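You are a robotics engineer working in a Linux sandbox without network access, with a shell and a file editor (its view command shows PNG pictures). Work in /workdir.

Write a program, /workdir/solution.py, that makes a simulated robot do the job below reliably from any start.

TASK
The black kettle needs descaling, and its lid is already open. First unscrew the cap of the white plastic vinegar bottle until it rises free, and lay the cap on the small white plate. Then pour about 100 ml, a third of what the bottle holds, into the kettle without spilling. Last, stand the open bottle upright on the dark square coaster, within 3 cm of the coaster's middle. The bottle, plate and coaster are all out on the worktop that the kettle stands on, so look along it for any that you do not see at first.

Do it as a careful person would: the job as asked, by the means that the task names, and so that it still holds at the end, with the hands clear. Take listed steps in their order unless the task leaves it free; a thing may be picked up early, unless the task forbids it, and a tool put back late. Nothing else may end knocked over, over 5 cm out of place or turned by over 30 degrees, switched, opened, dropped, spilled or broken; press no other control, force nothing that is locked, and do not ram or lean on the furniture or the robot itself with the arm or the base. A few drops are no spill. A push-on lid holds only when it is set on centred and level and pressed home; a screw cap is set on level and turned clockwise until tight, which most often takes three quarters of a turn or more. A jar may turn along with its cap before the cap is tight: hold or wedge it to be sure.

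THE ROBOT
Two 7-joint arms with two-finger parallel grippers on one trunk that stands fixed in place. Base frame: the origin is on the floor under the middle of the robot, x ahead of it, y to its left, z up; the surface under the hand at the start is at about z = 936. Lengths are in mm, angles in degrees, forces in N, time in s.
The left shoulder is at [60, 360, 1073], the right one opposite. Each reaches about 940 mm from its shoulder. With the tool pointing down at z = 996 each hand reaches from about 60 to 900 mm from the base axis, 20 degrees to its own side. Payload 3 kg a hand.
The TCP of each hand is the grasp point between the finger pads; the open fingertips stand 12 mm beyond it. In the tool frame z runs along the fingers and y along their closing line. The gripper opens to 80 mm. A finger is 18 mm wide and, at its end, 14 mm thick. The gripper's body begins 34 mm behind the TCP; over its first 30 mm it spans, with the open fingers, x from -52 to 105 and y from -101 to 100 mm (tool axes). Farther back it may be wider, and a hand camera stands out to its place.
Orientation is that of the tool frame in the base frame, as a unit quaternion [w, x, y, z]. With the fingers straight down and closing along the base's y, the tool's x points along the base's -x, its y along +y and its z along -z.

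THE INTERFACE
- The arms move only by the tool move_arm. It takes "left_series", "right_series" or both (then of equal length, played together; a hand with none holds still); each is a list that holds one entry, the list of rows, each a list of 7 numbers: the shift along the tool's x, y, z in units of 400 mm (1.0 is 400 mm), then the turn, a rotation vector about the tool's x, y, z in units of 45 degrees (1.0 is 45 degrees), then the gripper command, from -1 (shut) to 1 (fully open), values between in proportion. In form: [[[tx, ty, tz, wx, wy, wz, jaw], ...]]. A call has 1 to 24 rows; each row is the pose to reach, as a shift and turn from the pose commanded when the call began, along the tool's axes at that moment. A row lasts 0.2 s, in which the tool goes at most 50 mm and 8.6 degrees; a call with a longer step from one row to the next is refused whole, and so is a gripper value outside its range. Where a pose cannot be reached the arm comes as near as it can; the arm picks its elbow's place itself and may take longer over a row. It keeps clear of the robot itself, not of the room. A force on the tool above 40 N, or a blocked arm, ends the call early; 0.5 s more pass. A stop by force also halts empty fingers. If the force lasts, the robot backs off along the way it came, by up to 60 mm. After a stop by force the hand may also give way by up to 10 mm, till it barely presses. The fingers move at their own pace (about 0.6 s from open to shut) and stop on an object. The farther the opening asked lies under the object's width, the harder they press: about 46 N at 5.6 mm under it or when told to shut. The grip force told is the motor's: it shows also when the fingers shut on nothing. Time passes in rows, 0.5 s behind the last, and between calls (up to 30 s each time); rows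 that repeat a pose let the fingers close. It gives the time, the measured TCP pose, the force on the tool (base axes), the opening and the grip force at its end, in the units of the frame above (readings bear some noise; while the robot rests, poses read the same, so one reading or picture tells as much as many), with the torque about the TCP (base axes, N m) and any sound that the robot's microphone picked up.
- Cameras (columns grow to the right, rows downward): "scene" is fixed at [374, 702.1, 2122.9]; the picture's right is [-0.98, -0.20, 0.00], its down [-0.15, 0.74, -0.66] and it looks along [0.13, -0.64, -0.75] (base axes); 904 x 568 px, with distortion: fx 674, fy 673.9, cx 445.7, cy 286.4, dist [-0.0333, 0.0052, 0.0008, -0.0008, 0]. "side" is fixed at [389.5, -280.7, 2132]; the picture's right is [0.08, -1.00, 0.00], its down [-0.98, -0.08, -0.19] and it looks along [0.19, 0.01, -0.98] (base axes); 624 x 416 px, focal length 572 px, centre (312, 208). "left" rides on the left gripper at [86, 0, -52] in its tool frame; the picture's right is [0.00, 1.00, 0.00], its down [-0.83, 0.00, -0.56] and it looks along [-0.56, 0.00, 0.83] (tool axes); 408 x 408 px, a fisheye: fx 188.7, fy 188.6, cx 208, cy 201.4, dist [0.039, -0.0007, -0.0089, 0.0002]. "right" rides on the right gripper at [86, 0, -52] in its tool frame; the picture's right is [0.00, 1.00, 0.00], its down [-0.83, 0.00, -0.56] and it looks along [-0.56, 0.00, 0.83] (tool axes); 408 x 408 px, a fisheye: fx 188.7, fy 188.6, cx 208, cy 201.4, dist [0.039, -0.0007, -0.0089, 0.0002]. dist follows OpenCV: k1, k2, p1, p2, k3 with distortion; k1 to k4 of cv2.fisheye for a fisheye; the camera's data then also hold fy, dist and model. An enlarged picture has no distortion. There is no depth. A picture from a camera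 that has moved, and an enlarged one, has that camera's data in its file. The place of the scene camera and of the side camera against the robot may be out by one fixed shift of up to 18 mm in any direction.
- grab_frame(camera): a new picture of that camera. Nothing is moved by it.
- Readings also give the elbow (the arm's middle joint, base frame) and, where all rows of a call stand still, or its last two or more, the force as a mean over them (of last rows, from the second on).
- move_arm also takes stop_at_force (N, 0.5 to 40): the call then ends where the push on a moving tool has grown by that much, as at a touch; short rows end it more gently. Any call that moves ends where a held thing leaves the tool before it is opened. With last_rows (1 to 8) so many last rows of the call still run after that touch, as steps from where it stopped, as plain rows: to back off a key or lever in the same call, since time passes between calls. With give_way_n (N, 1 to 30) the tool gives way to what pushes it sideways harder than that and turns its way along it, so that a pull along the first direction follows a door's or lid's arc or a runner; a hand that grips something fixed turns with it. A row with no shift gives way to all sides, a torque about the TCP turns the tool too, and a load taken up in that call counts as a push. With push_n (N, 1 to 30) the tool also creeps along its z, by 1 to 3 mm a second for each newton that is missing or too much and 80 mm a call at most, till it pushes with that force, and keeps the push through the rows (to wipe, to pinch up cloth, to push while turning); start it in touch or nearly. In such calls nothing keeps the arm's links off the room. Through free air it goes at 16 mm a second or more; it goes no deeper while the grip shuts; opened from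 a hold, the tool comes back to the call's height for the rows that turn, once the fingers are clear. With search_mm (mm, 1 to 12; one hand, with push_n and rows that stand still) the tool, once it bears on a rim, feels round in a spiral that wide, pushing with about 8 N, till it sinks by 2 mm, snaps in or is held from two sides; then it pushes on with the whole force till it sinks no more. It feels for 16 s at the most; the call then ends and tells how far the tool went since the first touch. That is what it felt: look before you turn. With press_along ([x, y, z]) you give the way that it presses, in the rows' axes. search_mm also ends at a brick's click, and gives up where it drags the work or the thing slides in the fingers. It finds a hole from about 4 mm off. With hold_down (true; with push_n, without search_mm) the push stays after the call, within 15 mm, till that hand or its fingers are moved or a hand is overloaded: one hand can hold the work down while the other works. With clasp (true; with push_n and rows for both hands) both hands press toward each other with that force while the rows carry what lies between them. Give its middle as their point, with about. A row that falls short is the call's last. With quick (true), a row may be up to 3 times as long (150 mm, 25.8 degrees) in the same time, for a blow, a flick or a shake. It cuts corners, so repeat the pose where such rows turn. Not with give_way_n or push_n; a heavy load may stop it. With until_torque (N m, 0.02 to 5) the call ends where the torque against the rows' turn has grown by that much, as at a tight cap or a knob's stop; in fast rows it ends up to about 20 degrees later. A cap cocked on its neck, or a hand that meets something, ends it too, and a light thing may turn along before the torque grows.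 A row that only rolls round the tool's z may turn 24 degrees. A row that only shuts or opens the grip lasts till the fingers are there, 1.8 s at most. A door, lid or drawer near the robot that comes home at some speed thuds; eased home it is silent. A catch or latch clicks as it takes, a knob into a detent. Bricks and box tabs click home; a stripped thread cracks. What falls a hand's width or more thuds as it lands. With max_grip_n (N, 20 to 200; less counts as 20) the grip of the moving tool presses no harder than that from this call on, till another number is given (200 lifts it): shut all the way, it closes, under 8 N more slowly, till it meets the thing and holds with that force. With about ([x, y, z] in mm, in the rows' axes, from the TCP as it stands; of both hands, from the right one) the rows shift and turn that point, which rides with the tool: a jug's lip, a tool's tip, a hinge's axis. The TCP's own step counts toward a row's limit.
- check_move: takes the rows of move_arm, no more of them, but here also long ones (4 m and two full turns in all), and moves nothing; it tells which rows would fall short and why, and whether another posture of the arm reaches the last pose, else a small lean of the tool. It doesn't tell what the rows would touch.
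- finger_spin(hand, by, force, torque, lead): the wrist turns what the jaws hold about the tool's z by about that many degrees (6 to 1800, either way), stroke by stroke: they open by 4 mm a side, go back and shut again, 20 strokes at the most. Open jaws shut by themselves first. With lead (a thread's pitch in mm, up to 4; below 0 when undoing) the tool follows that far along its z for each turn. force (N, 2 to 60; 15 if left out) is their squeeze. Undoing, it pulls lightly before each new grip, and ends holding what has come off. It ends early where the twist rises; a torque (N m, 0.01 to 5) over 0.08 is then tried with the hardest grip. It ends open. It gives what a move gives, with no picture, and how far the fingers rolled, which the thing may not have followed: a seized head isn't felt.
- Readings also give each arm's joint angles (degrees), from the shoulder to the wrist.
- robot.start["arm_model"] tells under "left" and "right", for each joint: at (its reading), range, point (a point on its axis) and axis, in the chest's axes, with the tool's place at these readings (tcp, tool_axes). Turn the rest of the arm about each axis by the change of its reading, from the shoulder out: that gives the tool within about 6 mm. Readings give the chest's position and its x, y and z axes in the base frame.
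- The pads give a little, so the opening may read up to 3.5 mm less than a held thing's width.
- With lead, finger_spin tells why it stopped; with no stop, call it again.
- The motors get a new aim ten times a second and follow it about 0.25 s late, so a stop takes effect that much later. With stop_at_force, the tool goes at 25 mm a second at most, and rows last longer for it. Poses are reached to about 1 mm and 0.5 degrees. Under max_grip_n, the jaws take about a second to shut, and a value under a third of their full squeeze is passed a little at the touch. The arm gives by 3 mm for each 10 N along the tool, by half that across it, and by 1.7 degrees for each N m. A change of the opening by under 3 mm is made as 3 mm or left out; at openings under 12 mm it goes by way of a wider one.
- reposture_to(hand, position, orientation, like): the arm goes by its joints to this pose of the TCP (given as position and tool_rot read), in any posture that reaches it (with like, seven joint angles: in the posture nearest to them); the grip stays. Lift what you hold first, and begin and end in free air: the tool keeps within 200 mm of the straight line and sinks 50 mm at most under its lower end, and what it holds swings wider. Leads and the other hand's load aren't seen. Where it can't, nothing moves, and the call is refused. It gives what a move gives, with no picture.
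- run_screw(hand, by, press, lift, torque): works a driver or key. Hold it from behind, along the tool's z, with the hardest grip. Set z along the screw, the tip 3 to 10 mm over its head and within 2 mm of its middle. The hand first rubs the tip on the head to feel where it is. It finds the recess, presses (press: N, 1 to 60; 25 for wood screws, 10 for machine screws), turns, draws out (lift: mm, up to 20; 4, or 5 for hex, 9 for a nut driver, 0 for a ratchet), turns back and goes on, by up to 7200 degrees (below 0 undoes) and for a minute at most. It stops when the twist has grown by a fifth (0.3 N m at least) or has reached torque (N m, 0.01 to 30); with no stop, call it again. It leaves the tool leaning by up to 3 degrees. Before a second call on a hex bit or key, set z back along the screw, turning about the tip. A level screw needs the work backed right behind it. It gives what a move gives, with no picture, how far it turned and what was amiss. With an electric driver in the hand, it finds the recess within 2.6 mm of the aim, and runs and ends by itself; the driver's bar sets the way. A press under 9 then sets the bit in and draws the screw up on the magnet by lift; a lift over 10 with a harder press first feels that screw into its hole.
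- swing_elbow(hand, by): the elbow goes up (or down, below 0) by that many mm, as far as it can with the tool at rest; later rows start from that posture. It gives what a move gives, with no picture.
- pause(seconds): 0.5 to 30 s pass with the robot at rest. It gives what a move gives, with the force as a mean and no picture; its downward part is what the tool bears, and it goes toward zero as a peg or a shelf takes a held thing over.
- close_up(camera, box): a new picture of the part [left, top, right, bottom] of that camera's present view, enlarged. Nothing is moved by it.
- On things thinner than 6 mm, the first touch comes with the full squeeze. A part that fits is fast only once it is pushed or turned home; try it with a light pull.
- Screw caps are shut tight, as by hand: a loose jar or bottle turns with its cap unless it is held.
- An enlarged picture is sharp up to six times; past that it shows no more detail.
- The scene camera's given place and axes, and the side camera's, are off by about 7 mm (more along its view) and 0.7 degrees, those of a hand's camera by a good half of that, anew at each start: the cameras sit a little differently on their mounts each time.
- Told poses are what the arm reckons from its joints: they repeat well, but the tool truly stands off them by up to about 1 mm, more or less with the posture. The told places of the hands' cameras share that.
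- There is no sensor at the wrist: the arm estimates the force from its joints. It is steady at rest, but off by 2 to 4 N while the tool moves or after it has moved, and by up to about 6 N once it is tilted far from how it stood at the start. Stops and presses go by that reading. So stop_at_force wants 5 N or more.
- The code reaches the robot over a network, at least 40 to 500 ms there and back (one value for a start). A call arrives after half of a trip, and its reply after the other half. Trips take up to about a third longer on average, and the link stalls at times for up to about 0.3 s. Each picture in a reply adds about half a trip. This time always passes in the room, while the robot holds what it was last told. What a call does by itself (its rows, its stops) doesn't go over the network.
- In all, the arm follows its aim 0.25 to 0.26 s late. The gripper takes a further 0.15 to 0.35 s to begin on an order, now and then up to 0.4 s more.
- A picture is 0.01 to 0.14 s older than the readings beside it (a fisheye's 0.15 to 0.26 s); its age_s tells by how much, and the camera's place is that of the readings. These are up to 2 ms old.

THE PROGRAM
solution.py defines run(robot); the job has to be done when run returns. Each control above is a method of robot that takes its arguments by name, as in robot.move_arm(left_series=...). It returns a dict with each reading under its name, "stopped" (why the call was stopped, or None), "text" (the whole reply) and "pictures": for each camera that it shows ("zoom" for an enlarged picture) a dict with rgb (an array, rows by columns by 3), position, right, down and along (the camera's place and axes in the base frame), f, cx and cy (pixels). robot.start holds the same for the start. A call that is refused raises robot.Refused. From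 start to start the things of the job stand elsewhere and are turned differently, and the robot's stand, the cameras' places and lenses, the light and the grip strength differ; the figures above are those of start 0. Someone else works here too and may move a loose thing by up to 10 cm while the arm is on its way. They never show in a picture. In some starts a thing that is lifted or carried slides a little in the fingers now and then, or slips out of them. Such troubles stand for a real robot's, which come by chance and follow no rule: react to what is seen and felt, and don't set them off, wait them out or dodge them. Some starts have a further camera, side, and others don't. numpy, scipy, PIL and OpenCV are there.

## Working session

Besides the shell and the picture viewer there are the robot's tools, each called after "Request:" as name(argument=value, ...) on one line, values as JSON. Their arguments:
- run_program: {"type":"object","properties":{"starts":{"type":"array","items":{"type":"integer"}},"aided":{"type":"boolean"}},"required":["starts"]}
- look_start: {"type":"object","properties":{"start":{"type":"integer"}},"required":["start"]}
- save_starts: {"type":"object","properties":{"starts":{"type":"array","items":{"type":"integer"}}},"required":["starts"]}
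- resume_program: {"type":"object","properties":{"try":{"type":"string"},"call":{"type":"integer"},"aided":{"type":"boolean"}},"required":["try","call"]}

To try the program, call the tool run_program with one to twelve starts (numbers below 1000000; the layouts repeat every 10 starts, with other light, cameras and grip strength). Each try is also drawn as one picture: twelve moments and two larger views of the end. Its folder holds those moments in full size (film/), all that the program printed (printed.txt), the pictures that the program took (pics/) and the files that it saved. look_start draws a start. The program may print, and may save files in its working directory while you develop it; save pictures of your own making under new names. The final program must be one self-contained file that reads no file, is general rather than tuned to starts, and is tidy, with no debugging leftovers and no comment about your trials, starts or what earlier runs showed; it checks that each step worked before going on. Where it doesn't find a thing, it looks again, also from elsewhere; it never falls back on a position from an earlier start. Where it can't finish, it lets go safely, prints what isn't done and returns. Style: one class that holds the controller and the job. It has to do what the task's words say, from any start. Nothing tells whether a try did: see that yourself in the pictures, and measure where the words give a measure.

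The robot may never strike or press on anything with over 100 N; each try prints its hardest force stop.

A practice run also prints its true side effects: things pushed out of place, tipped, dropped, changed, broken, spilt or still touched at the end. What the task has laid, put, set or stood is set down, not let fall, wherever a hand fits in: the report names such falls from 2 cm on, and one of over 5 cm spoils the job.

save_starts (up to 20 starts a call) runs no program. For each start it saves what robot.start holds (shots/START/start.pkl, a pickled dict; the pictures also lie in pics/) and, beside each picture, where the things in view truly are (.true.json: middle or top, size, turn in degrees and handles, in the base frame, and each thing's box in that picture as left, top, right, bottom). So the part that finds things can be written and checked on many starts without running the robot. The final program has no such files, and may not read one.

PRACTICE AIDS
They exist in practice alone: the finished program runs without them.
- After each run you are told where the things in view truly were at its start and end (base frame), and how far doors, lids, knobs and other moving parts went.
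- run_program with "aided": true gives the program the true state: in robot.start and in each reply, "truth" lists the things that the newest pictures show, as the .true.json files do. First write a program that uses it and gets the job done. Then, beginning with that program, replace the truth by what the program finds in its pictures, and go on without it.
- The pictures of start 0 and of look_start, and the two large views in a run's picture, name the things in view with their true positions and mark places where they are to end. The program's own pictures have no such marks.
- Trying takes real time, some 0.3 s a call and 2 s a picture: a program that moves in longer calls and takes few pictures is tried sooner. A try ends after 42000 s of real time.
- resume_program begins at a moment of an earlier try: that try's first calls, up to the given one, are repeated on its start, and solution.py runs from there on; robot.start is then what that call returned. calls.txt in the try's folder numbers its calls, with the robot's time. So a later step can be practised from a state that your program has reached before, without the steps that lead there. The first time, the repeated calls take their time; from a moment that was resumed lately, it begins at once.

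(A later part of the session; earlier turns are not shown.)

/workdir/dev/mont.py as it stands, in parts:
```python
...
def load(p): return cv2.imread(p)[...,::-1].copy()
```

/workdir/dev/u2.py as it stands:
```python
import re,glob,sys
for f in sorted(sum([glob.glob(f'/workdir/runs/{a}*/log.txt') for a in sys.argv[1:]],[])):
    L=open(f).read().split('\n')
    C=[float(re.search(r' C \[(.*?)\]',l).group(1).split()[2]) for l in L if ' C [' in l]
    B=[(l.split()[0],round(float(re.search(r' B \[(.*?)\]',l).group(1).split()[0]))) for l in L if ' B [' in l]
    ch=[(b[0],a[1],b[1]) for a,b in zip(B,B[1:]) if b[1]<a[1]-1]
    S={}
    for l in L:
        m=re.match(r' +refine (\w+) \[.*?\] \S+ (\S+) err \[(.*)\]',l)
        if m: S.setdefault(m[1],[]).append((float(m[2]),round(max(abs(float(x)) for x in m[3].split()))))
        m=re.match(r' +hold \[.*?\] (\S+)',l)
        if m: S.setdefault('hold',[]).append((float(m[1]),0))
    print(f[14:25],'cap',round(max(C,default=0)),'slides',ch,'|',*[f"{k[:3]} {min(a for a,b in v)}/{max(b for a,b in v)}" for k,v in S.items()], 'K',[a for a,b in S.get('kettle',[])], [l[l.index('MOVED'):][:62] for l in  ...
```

Request:
run_program(starts=[50,51,52,53,54,55,56,57,58,59,23,29], aided=true)

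```text
start 50: the program ran to its end; ended at 148 s after 86 calls; force stops 0; side effects: none; picture: runs/016_start50/film.png
truly, at the start (base frame, mm): white vinegar bottle middle [597.0, -189.0, 1030.0], turned -43.0 degrees; used plate middle [537.0, 141.0, 944.0], turned -120.0 degrees; electric kettle middle [837.0, -520.0, 1050.0], turned -105.0 degrees; slate coaster middle [656.0, -63.0, 939.0], turned -77.0 degrees; lid middle [597.0, -189.0, 1119.0], turned -43.0 degrees; kettle lid middle [832.0, -542.0, 1208.0], turned to 82.0 degrees (shut 0.0, open 82.0)
truly, at the end (base frame, mm): white vinegar bottle middle [658.0, -66.0, 1036.0], turned -25.0 degrees; used plate middle [537.0, 141.0, 944.0], turned -120.0 degrees; electric kettle middle [837.0, -520.0, 1050.0], turned -105.0 degrees; slate coaster middle [656.0, -63.0, 939.0], turned -77.0 degrees; lid middle [536.0, 140.0, 952.0], turned -153.0 degrees; kettle switch middle [737.0, -519.0, 974.0], turned to 0.0 degrees (shut 0.0, open 14.0); kettle lid middle [832.0, -542.0, 1208.0], turned to 81.9 degrees (shut 0.0, open 82.0)
truly, parts that move: kettle lid turns from 0 (shut) to 82 (open) degrees: 82 at the start, 81.9 to 82 on the way, 81.9 at the end; tumble dryer programme dial turns from 0 (shut) to 300 (open) degrees: -0 at the start, -0 to -0 on the way, -0 at the end; kettle switch turns from 0 (shut) to 14 (open) degrees: 0 at the start, 0 to 0 on the way, 0 at the end; washing machine programme dial turns from 0 (shut) to 315 (open) degrees: -0 at the start, -0 to -0 on the way, -0 at the end; washing machine soap drawer slides from 0 (shut) to 190 (open) mm: 0 at the start, 0 to 0 on the way, 0 at the end
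Poured about 103 ml.
Done.

start 51: the program ran to its end; ended at 159 s after 87 calls; force stops 0; side effects: none; picture: runs/016_start51/film.png
truly, at the start (base frame, mm): white vinegar bottle middle [804.0, -113.0, 1030.0], turned -36.0 degrees; used plate middle [586.0, 207.0, 944.0], turned 180.0 degrees; electric kettle middle [887.0, -471.0, 1050.0], turned -105.0 degrees; slate coaster middle [711.0, 32.0, 939.0], turned -127.0 degrees
truly, at the end (base frame, mm): white vinegar bottle middle [712.0, 27.0, 1036.0], turned -26.0 degrees; used plate middle [586.0, 207.0, 944.0], turned 180.0 degrees; electric kettle middle [887.0, -471.0, 1050.0], turned -105.0 degrees; slate coaster middle [711.0, 32.0, 939.0], turned -127.0 degrees; lid middle [586.0, 207.0, 952.0], turned -157.0 degrees; dryer water tank middle [554.0, -38.0, 774.0], turned -90.0 degrees
truly, parts that move: kettle switch turns from 0 (shut) to 14 (open) degrees: 0 at the start, 0 to 0 on the way, 0 at the end; tumble dryer programme dial turns from 0 (shut) to 300 (open) degrees: -0 at the start, -0 to -0 on the way, -0 at the end; kettle lid turns from 0 (shut) to 82 (open) degrees: 82 at the start, 81.9 to 82 on the way, 81.9 at the end; washing machine start button slides from 0 (shut) to 2 (open) mm: -0 at the start, -0 to -0 on the way, -0 at the end; washing machine power button slides from 0 (shut) to 2 (open) mm: -0 at the start, -0 to -0 on the way, -0 at the end; washing machine programme dial turns from 0 (shut) to 315 (open) degrees: -0 at the start, -0 to -0 on the way, -0 at the end; washing machine soap drawer slides from 0 (shut) to 190 (open) mm: 0 at the start, 0 to 0 on the way, 0 at the end
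Poured about 107 ml.
Done.

start 52: the program ran to its end; ended at 154 s after 76 calls; force stops 0; side effects: none; picture: runs/016_start52/film.png
truly, at the start (base frame, mm): white vinegar bottle middle [468.0, -205.0, 1030.0], turned -3.0 degrees; used plate middle [432.0, 157.0, 944.0], turned -180.0 degrees; electric kettle middle [837.0, -520.0, 1050.0], turned -105.0 degrees; slate coaster middle [523.0, -11.0, 939.0], turned -138.0 degrees; lid middle [468.0, -205.0, 1119.0], turned -3.0 degrees
truly, at the end (base frame, mm): white vinegar bottle middle [526.0, -12.0, 1036.0], turned 28.0 degrees; used plate middle [432.0, 157.0, 944.0], turned 180.0 degrees; electric kettle middle [837.0, -520.0, 1050.0], turned -105.0 degrees; slate coaster middle [523.0, -11.0, 939.0], turned -138.0 degrees; lid middle [432.0, 157.0, 952.0], turned -107.0 degrees; dryer water tank middle [504.0, -88.0, 774.0], turned -90.0 degrees
truly, parts that move: tumble dryer programme dial turns from 0 (shut) to 300 (open) degrees: -0 at the start, -0 to -0 on the way, -0 at the end; kettle switch turns from 0 (shut) to 14 (open) degrees: 0 at the start, 0 to 0 on the way, 0 at the end; washing machine programme dial turns from 0 (shut) to 315 (open) degrees: -0 at the start, -0 to -0 on the way, -0 at the end; washing machine soap drawer slides from 0 (shut) to 190 (open) mm: 0 at the start, 0 to 0 on the way, 0 at the end; kettle lid turns from 0 (shut) to 82 (open) degrees: 82 at the start, 81.9 to 82 on the way, 81.9 at the end
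Poured about 99 ml.
Done.

start 53: the program ran to its end; ended at 141 s after 68 calls; force stops 0; side effects: none; picture: runs/016_start53/film.png
truly, at the start (base frame, mm): white vinegar bottle middle [479.0, -286.0, 1030.0], turned 24.0 degrees; used plate middle [422.0, 109.0, 944.0], turned -72.0 degrees; electric kettle middle [787.0, -571.0, 1050.0], turned -105.0 degrees; slate coaster middle [520.0, -119.0, 939.0], turned 45.0 degrees; lid middle [479.0, -286.0, 1119.0], turned 24.0 degrees
truly, at the end (base frame, mm): white vinegar bottle middle [525.0, -121.0, 1036.0], turned 48.0 degrees; used plate middle [422.0, 109.0, 944.0], turned -72.0 degrees; electric kettle middle [787.0, -571.0, 1050.0], turned -105.0 degrees; slate coaster middle [520.0, -119.0, 939.0], turned 45.0 degrees; lid middle [421.0, 118.0, 952.0], turned -68.0 degrees; dryer water tank middle [454.0, -138.0, 774.0], turned -90.0 degrees
truly, parts that move: tumble dryer programme dial turns from 0 (shut) to 300 (open) degrees: -0 at the start, -0 to -0 on the way, -0 at the end; washing machine start button slides from 0 (shut) to 2 (open) mm: -0 at the start, -0 to -0 on the way, -0 at the end; washing machine power button slides from 0 (shut) to 2 (open) mm: -0 at the start, -0 to -0 on the way, -0 at the end; kettle switch turns from 0 (shut) to 14 (open) degrees: 0 at the start, 0 to 0 on the way, 0 at the end; washing machine programme dial turns from 0 (shut) to 315 (open) degrees: -0 at the start, -0 to -0 on the way, -0 at the end; washing machine soap drawer slides from 0 (shut) to 190 (open) mm: 0 at the start, 0 to 0 on the way, 0 at the end; kettle lid turns from 0 (shut) to 82 (open) degrees: 82 at the start, 81.9 to 82 on the way, 81.9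 at the end
Poured about 100 ml.
Done.

start 54: the program ran to its end; ended at 137 s after 81 calls; force stops 0; side effects: none; picture: runs/016_start54/film.png
truly, at the start (base frame, mm): white vinegar bottle middle [598.0, -104.0, 1030.0], turned 147.0 degrees; used plate middle [522.0, 200.0, 944.0], turned -14.0 degrees; electric kettle middle [887.0, -471.0, 1050.0], turned -105.0 degrees; slate coaster middle [702.0, 19.0, 939.0], turned 14.0 degrees; lid middle [598.0, -104.0, 1119.0], turned 147.0 degrees
truly, at the end (base frame, mm): white vinegar bottle middle [710.0, 13.0, 1036.0], turned 158.0 degrees; used plate middle [522.0, 200.0, 944.0], turned -14.0 degrees; electric kettle middle [887.0, -471.0, 1050.0], turned -105.0 degrees; slate coaster middle [702.0, 19.0, 939.0], turned 14.0 degrees; lid middle [523.0, 199.0, 952.0], turned 26.0 degrees; kettle switch middle [787.0, -469.0, 974.0], turned to 0.0 degrees (shut 0.0, open 14.0)
truly, parts that move: tumble dryer programme dial turns from 0 (shut) to 300 (open) degrees: -0 at the start, -0 to -0 on the way, -0 at the end; kettle switch turns from 0 (shut) to 14 (open) degrees: 0 at the start, 0 to 0 on the way, 0 at the end; washing machine programme dial turns from 0 (shut) to 315 (open) degrees: -0 at the start, -0 to -0 on the way, -0 at the end; washing machine soap drawer slides from 0 (shut) to 190 (open) mm: 0 at the start, 0 to 0 on the way, 0 at the end; kettle lid turns from 0 (shut) to 82 (open) degrees: 82 at the start, 81.9 to 82 on the way, 81.9 at the end
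Poured about 100 ml.
Done.

start 55: the program ran to its end; ended at 161 s after 82 calls; force stops 0; side effects: none; picture: runs/016_start55/film.png
truly, at the start (base frame, mm): white vinegar bottle middle [807.0, -103.0, 1030.0], turned 165.0 degrees; used plate middle [613.0, 160.0, 944.0], turned 10.0 degrees; electric kettle middle [887.0, -471.0, 1050.0], turned -105.0 degrees; slate coaster middle [826.0, 100.0, 939.0], turned -39.0 degrees
truly, at the end (base frame, mm): white vinegar bottle middle [828.0, 100.0, 1036.0], turned -151.0 degrees; used plate middle [613.0, 160.0, 944.0], turned 10.0 degrees; electric kettle middle [887.0, -471.0, 1050.0], turned -105.0 degrees; slate coaster middle [826.0, 100.0, 939.0], turned -39.0 degrees; lid middle [613.0, 160.0, 952.0], turned 45.0 degrees; kettle lid middle [882.0, -492.0, 1208.0], turned to 81.9 degrees (shut 0.0, open 82.0)
truly, parts that move: kettle switch turns from 0 (shut) to 14 (open) degrees: 0 at the start, 0 to 0 on the way, 0 at the end; kettle lid turns from 0 (shut) to 82 (open) degrees: 82 at the start, 81.9 to 82 on the way, 81.9 at the end; tumble dryer programme dial turns from 0 (shut) to 300 (open) degrees: -0 at the start, -0 to -0 on the way, -0 at the end; washing machine start button slides from 0 (shut) to 2 (open) mm: -0 at the start, -0 to -0 on the way, -0 at the end; washing machine programme dial turns from 0 (shut) to 315 (open) degrees: -0 at the start, -0 to -0 on the way, -0 at the end
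Poured about 104 ml.
Done.

start 56: the program ran to its end; ended at 157 s after 86 calls; force stops 0; side effects: none; picture: runs/016_start56/film.png
truly, at the start (base frame, mm): white vinegar bottle middle [591.0, -279.0, 1030.0], turned -79.0 degrees; used plate middle [489.0, 74.0, 944.0], turned 71.0 degrees; electric kettle middle [787.0, -570.0, 1050.0], turned -105.0 degrees; slate coaster middle [540.0, -130.0, 939.0], turned 83.0 degrees; lid middle [591.0, -279.0, 1119.0], turned -79.0 degrees
truly, at the end (base frame, mm): white vinegar bottle middle [541.0, -136.0, 1036.0], turned -51.0 degrees; used plate middle [489.0, 74.0, 944.0], turned 71.0 degrees; electric kettle middle [787.0, -570.0, 1050.0], turned -105.0 degrees; slate coaster middle [540.0, -130.0, 939.0], turned 83.0 degrees; lid middle [487.0, 73.0, 952.0], turned 5.0 degrees; dryer water tank middle [454.0, -138.0, 774.0], turned -90.0 degrees
truly, parts that move: kettle switch turns from 0 (shut) to 14 (open) degrees: 0 at the start, 0 to 0 on the way, 0 at the end; tumble dryer programme dial turns from 0 (shut) to 300 (open) degrees: -0 at the start, -0 to -0 on the way, -0 at the end; kettle lid turns from 0 (shut) to 82 (open) degrees: 82 at the start, 81.9 to 82 on the way, 81.9 at the end; washing machine programme dial turns from 0 (shut) to 315 (open) degrees: -0 at the start, -0 to -0 on the way, -0 at the end
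Poured about 103 ml.
Done.

start 57: the program ran to its end; ended at 165 s after 81 calls; force stops 0; side effects: none; picture: runs/016_start57/film.png
truly, at the start (base frame, mm): white vinegar bottle middle [666.0, -124.0, 1030.0], turned -60.0 degrees; used plate middle [426.0, 154.0, 944.0], turned -83.0 degrees; electric kettle middle [787.0, -470.0, 1050.0], turned -105.0 degrees; slate coaster middle [615.0, 31.0, 939.0], turned -100.0 degrees; lid middle [666.0, -124.0, 1119.0], turned -60.0 degrees; kettle lid middle [782.0, -492.0, 1208.0], turned to 82.0 degrees (shut 0.0, open 82.0)
truly, at the end (base frame, mm): white vinegar bottle middle [617.0, 30.0, 1036.0], turned -30.0 degrees; used plate middle [426.0, 154.0, 944.0], turned -83.0 degrees; electric kettle middle [787.0, -470.0, 1050.0], turned -105.0 degrees; slate coaster middle [615.0, 31.0, 939.0], turned -100.0 degrees; lid middle [425.0, 143.0, 952.0], turned 178.0 degrees; kettle switch middle [687.0, -469.0, 974.0], turned to 0.0 degrees (shut 0.0, open 14.0); kettle lid middle [782.0, -492.0, 1208.0], turned to 81.9 degrees (shut 0.0, open 82.0)
truly, parts that move: kettle lid turns from 0 (shut) to 82 (open) degrees: 82 at the start, 81.9 to 82 on the way, 81.9 at the end; kettle switch turns from 0 (shut) to 14 (open) degrees: 0 at the start, 0 to 0 on the way, 0 at the end; tumble dryer programme dial turns from 0 (shut) to 300 (open) degrees: -0 at the start, -0 to -0 on the way, -0 at the end; washing machine start button slides from 0 (shut) to 2 (open) mm: -0 at the start, -0 to -0 on the way, -0 at the end; washing machine power button slides from 0 (shut) to 2 (open) mm: -0 at the start, -0 to -0 on the way, -0 at the end; washing machine programme dial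 turns from 0 (shut) to 315 (open) degrees: -0 at the start, -0 to -0 on the way, -0 at the end
Poured about 100 ml.
Done.

start 58: the program ran to its end; ended at 169 s after 81 calls; force stops 0; side effects: none; picture: runs/016_start58/film.png
truly, at the start (base frame, mm): white vinegar bottle middle [637.0, -186.0, 1030.0], turned -51.0 degrees; used plate middle [494.0, 188.0, 944.0], turned -64.0 degrees; electric kettle middle [887.0, -470.0, 1050.0], turned -105.0 degrees; slate coaster middle [648.0, -30.0, 939.0], turned 53.0 degrees; lid middle [637.0, -186.0, 1119.0], turned -51.0 degrees
truly, at the end (base frame, mm): white vinegar bottle middle [650.0, -36.0, 1036.0], turned -46.0 degrees; used plate middle [494.0, 188.0, 944.0], turned -64.0 degrees; electric kettle middle [887.0, -470.0, 1050.0], turned -105.0 degrees; slate coaster middle [648.0, -30.0, 939.0], turned 53.0 degrees; lid middle [494.0, 188.0, 952.0], turned -160.0 degrees; kettle switch middle [787.0, -469.0, 974.0], turned to 0.0 degrees (shut 0.0, open 14.0)
truly, parts that move: tumble dryer programme dial turns from 0 (shut) to 300 (open) degrees: -0 at the start, -0 to -0 on the way, -0 at the end; kettle switch turns from 0 (shut) to 14 (open) degrees: 0 at the start, 0 to 0 on the way, 0 at the end; kettle lid turns from 0 (shut) to 82 (open) degrees: 82 at the start, 81.9 to 82 on the way, 81.9 at the end; washing machine programme dial turns from 0 (shut) to 315 (open) degrees: -0 at the start, -0 to -0 on the way, -0 at the end; washing machine soap drawer slides from 0 (shut) to 190 (open) mm: 0 at the start, 0 to 0 on the way, 0 at the end
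Poured about 99 ml.
Done.

start 59: the program ran to its end; ended at 175 s after 81 calls; force stops 0; side effects: none; picture: runs/016_start59/film.png
truly, at the start (base frame, mm): white vinegar bottle middle [720.0, -210.0, 1030.0], turned -17.0 degrees; used plate middle [534.0, 85.0, 944.0], turned -66.0 degrees; electric kettle middle [837.0, -470.0, 1050.0], turned -105.0 degrees; slate coaster middle [735.0, 35.0, 939.0], turned -143.0 degrees; lid middle [720.0, -210.0, 1119.0], turned -17.0 degrees
truly, at the end (base frame, mm): white vinegar bottle middle [742.0, 34.0, 1036.0], turned 26.0 degrees; used plate middle [534.0, 85.0, 944.0], turned -66.0 degrees; electric kettle middle [837.0, -470.0, 1050.0], turned -105.0 degrees; slate coaster middle [735.0, 35.0, 939.0], turned -143.0 degrees; lid middle [534.0, 85.0, 952.0], turned -132.0 degrees; kettle lid middle [832.0, -492.0, 1208.0], turned to 81.9 degrees (shut 0.0, open 82.0); kettle switch middle [737.0, -469.0, 974.0], turned to 0.0 degrees (shut 0.0, open 14.0); kettle base middle [845.0, -440.0, 947.0], turned -105.0 degrees
truly, parts that move: kettle lid turns from 0 (shut) to 82 (open) degrees: 82 at the start, 81.9 to 82 on the way, 81.9 at the end; kettle switch turns from 0 (shut) to 14 (open) degrees: 0 at the start, 0 to 0 on the way, 0 at the end; tumble dryer programme dial turns from 0 (shut) to 300 (open) degrees: -0 at the start, -0 to -0 on the way, -0 at the end; washing machine start button slides from 0 (shut) to 2 (open) mm: -0 at the start, -0 to -0 on the way, -0 at the end; washing machine power button slides from 0 (shut) to 2 (open) mm: -0 at the start, -0 to -0 on the way, -0 at the end; washing machine programme dial turns from 0 (shut) to 315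 (open) degrees: -0 at the start, -0 to -0 on the way, -0 at the end
Poured about 99 ml.
Done.

start 23: the program ran to its end; ended at 188 s after 97 calls; force stops 0; side effects: none; picture: runs/016_start23/film.png
truly, at the start (base frame, mm): white vinegar bottle middle [479.0, -286.0, 1030.0], turned 24.0 degrees; used plate middle [422.0, 109.0, 944.0], turned -72.0 degrees; electric kettle middle [787.0, -570.0, 1050.0], turned -105.0 degrees; slate coaster middle [520.0, -119.0, 939.0], turned 45.0 degrees; lid middle [479.0, -286.0, 1119.0], turned 24.0 degrees
truly, at the end (base frame, mm): white vinegar bottle middle [520.0, -121.0, 1036.0], turned 40.0 degrees; used plate middle [422.0, 109.0, 944.0], turned -72.0 degrees; electric kettle middle [787.0, -570.0, 1050.0], turned -105.0 degrees; slate coaster middle [520.0, -119.0, 939.0], turned 45.0 degrees; lid middle [422.0, 109.0, 952.0], turned -76.0 degrees; dryer water tank middle [454.0, -138.0, 774.0], turned -90.0 degrees
truly, parts that move: tumble dryer programme dial turns from 0 (shut) to 300 (open) degrees: -0 at the start, -0 to -0 on the way, -0 at the end; washing machine start button slides from 0 (shut) to 2 (open) mm: -0 at the start, -0 to -0 on the way, -0 at the end; kettle switch turns from 0 (shut) to 14 (open) degrees: 0 at the start, 0 to 0 on the way, 0 at the end; washing machine programme dial turns from 0 (shut) to 315 (open) degrees: -0 at the start, -0 to -0 on the way, -0 at the end; washing machine soap drawer slides from 0 (shut) to 190 (open) mm: 0 at the start, 0 to 0 on the way, 0 at the end; kettle lid turns from 0 (shut) to 82 (open) degrees: 82 at the start, 81.9 to 82 on the way, 81.9 at the end
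Poured about 100 ml.
Done.

start 29: the program ran to its end; ended at 165 s after 83 calls; force stops 0; side effects: none; picture: runs/016_start29/film.png
truly, at the start (base frame, mm): white vinegar bottle middle [720.0, -210.0, 1030.0], turned -18.0 degrees; used plate middle [534.0, 85.0, 944.0], turned -66.0 degrees; electric kettle middle [837.0, -471.0, 1050.0], turned -105.0 degrees; slate coaster middle [735.0, 35.0, 939.0], turned -143.0 degrees; lid middle [720.0, -210.0, 1119.0], turned -18.0 degrees
truly, at the end (base frame, mm): white vinegar bottle middle [746.0, 34.0, 1036.0], turned 23.0 degrees; used plate middle [534.0, 84.0, 944.0], turned -66.0 degrees; electric kettle middle [837.0, -471.0, 1050.0], turned -105.0 degrees; slate coaster middle [735.0, 35.0, 939.0], turned -143.0 degrees; lid middle [534.0, 84.0, 952.0], turned -135.0 degrees; kettle lid middle [832.0, -492.0, 1208.0], turned to 81.9 degrees (shut 0.0, open 82.0); kettle switch middle [737.0, -469.0, 974.0], turned to 0.0 degrees (shut 0.0, open 14.0); kettle base middle [845.0, -440.0, 947.0], turned -105.0 degrees
truly, parts that move: kettle lid turns from 0 (shut) to 82 (open) degrees: 82 at the start, 81.9 to 82 on the way, 81.9 at the end; kettle switch turns from 0 (shut) to 14 (open) degrees: 0 at the start, 0 to 0 on the way, 0 at the end; tumble dryer programme dial turns from 0 (shut) to 300 (open) degrees: -0 at the start, -0 to -0 on the way, -0 at the end; washing machine start button slides from 0 (shut) to 2 (open) mm: -0 at the start, -0 to -0 on the way, -0 at the end; washing machine power button slides from 0 (shut) to 2 (open) mm: -0 at the start, -0 to -0 on the way, -0 at the end
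Poured about 99 ml.
Done.
```

```bash
cd /workdir; python3 dev/u2.py 016; python3 - <<'E'
import pickle,glob,re,numpy as np
for f in sorted(glob.glob('runs/016*/log.pkl')):
    L=pickle.load(open(f,'rb')); T=open(f[:-3]+'txt').read()
    g=re.findall(r'guess \[(.*?)\]',T)[-1]; wall=re.findall(r'\n\d+ \S+ \[(\d+)\]',T)[-1]
    s=''
    for e in L['log']:
        if 'meter' not in e['who']: continue
        w,x,y,z=e['right_tool_rot']; t=np.degrees(np.arccos(np.clip(2*(x*z-w*y),-1,1)))
        if 'weigh' in e['who']: s+=f" {e['right_mean force'][2]:.2f}"
        elif t>70: s+=f"\n    {e['clock']:.1f} @{t:.1f} ft {e['right_ft_force'][2]}:"
    W=[e['clock'] for e in L['log'] if 'weigh' in e['who']]
    print(f[5:16],'guess',g,'period',round(np.median(np.diff(W)),2),'wall',wall,s)
E
```

```text
016_start23 cap 5 slides [('58', 22, 12), ('61', 12, 9), ('89', 10, 2)] | bot 0.61/3 hol 0.74/0 pla 0.64/1 cap 0.75/1 ket 0.61/2 coa 0.71/5 K [0.61, 0.62] ['MOVED bottle [525.0, -123.0, 1037.0]->[520.0, -121.0, 1036.0] '] []
016_start29 cap 4 slides [('15', 22, 19), ('46', 19, 15), ('47', 15, 4), ('59', 4, 0), ('71', 1, -5)] | bot 0.61/3 hol 0.75/0 pla 0.73/1 cap 0.75/0 ket 0.56/2 coa 0.63/3 K [0.57, 0.56] ['MOVED bottle [754.0, 36.0, 1038.0]->[746.0, 34.0, 1036.0] tilt'] []
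016_start50 cap 5 slides [] | bot 0.53/1 hol 0.86/0 pla 0.69/1 cap 0.67/1 ket 0.56/3 coa 0.83/2 K [0.59, 0.56] [] []
016_start51 cap 5 slides [] | bot 0.57/4 hol 0.75/0 pla 0.73/2 cap 0.8/0 ket 0.53/3 coa 0.67/3 K [0.53, 0.54] [] []
016_start52 cap 6 slides [] | bot 0.53/1 hol 0.78/0 pla 0.41/1 cap 0.67/1 ket 0.62/3 coa 0.68/2 K [0.62, 0.67] [] []
016_start53 cap 5 slides [] | bot 0.58/3 hol 0.72/0 pla 0.63/1 cap 0.72/1 ket 0.57/6 coa 0.68/2 K [0.57, 0.62] [] []
016_start54 cap 6 slides [('70', 22, 20)] | bot 0.61/1 hol 0.67/0 pla 0.72/2 cap 0.68/1 ket 0.52/3 coa 0.81/4 K [0.52, 0.6] [] []
016_start55 cap 6 slides [('42', 21, 17), ('67', 17, 12), ('71', 12, 7)] | bot 0.52/2 hol 0.86/0 pla 0.6/1 cap 0.62/1 ket 0.58/2 coa 0.73/2 K [0.61, 0.58] ['MOVED bottle [832.0, 101.0, 1037.0]->[828.0, 100.0, 1036.0] ti'] []
016_start56 cap 6 slides [('74', 20, 16)] | bot 0.65/2 hol 0.74/0 pla 0.7/2 cap 0.59/1 ket 0.57/3 coa 0.5/3 K [0.57, 0.58] ['MOVED bottle [544.0, -138.0, 1037.0]->[541.0, -136.0, 1036.0] '] []
016_start57 cap 6 slides [] | bot 0.44/2 hol 0.72/0 pla 0.64/2 cap 0.78/0 ket 0.52/2 coa 0.68/1 K [0.52, 0.59] [] []
016_start58 cap 5 slides [('42', 22, 16), ('66', 17, 13), ('67', 13, 7)] | bot 0.51/2 hol 0.66/0 pla 0.61/1 cap 0.83/0 ket 0.47/1 coa 0.75/3 K [0.47, 0.58] ['MOVED bottle [657.0, -33.0, 1036.0]->[654.0, -38.0, 1036.0] ti', 'MOVED bottle [654.0, -38.0, 1036.0]->[650.0, -36.0, 1036.0] ti'] []
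016_start59 cap 5 slides [] | bot 0.58/2 hol 0.74/0 pla 0.77/1 cap 0.72/1 ket 0.58/4 coa 0.67/3 K [0.58, 0.6] [] []
016_start23 guess 299.4   3.8 period 1.0 wall 2818 
    137.8 @81.6 ft -2.9: -2.83 -2.81
    141.3 @84.1 ft -3.7: -3.55 -3.49 -3.41 -3.38
    146.9 @87.1 ft -2.7: -2.54 -2.44 -2.34 -2.27
    152.4 @87.8 ft -2.2: -2.23 -2.21
016_start29 guess 289.9   3.8 period 1.0 wall 6359 
    112.4 @80.6 ft -2.7: -2.82 -2.82
    115.7 @84.0 ft -3.5: -3.39 -3.32 -3.31 -3.24
    121.0 @87.1 ft -2.7: -2.53 -2.41 -2.33 -2.30
    126.3 @87.9 ft -1.5: -1.40 -1.34
016_start50 guess 266.3   3.4 period 0.8 wall 2705 
    100.6 @81.5 ft -3.8: -3.45 -3.47
    103.4 @84.2 ft -3.4: -3.42 -3.37
    106.2 @87.2 ft -2.5: -2.44 -2.32 -2.25 -2.18
    110.5 @88.5 ft -1.2: -1.09 -1.03 -0.97 -0.92 -0.89 -0.87
    116.5 @89.5 ft -0.6: -0.56 -0.51
016_start51 guess 252.3   3.1 period 0.9 wall 6424 
    107.2 @81.2 ft 2.2: 1.84 1.84
    110.2 @84.0 ft 2.6: 2.44 2.46
    113.2 @87.0 ft 1.6: 1.90 2.02 2.09 2.15
    118.0 @89.2 ft 2.8: 2.83 2.93 3.03 3.05 3.11 3.12 3.16
    125.4 @90.3 ft 3.9: 3.91 3.97
016_start52 guess 284.8   3.8 period 1.0 wall 6503 
    101.7 @80.9 ft -0.9: 0.14 0.15
    105.1 @84.3 ft -1.8: -1.53 -1.47 -1.42 -1.42
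    110.6 @86.7 ft 0.4: 0.24 0.31 0.39 0.46
    116.1 @88.9 ft 0.2: 0.31 0.44
016_start53 guess 454.1   3.4 period 0.9 wall 1109 
    105.5 @80.1 ft -6.2: -5.56 -5.31
016_start54 guess 253.3   3.6 period 0.8 wall 2475 
    90.1 @80.5 ft -6.7: -6.67 -6.69
    92.8 @84.0 ft -5.9: -5.80 -5.76
    95.5 @86.7 ft -6.4: -6.32 -6.23 -6.17 -6.11
    99.7 @88.9 ft -4.8: -4.78 -4.68 -4.61 -4.57 -4.53 -4.49
    105.6 @89.8 ft -4.5: -4.50 -4.45
016_start55 guess 295.2   3.5 period 0.95 wall 6247 
    110.6 @80.6 ft -3.0: -3.07 -3.05
    113.8 @84.0 ft -3.9: -3.98 -3.93
    117.0 @87.3 ft -2.1: -2.03 -1.88 -1.77 -1.69 -1.62 -1.58 -1.56
    124.9 @88.1 ft -2.4: -2.34 -2.34
016_start56 guess 270.2   3.4 period 0.8 wall 5854 
    110.4 @81.0 ft -5.4: -5.40 -5.39
    113.1 @84.3 ft -6.7: -6.59 -6.54
    115.8 @87.3 ft -7.6: -7.55 -7.44 -7.36 -7.29
    120.0 @88.3 ft -6.4: -6.34 -6.30 -6.26 -6.20 -6.18 -6.15
    125.9 @89.5 ft -6.5: -6.43 -6.39
016_start57 guess 291.4   3.9 period 1.0 wall 6490 
    112.5 @81.2 ft -3.7: -3.75 -3.75
    115.9 @84.2 ft -5.5: -5.40 -5.34 -5.30 -5.26
    121.4 @87.2 ft -2.7: -3.42 -3.32 -3.25 -3.19
    126.8 @88.6 ft -3.6: -3.58 -3.52
016_start58 guess 291.1   4.3 period 1.1 wall 2986 
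    114.7 @81.5 ft -6.5: -6.47 -6.47
    118.3 @84.4 ft -4.8: -4.85 -4.78 -4.72 -4.68
    124.0 @86.8 ft -6.2: -5.50 -5.40 -5.37 -5.34
    129.9 @88.0 ft -5.9: -5.49 -5.45
016_start59 guess 301.    4.5 period 1.1 wall 2955 
    118.5 @81.1 ft -2.6: -2.98 -2.98
    122.2 @84.6 ft -3.7: -3.69 -3.61 -3.54 -3.48
    128.3 @87.2 ft -3.4: -4.23 -4.18 -4.14 -4.10
    134.2 @88.2 ft -3.7: -3.68 -3.63
```

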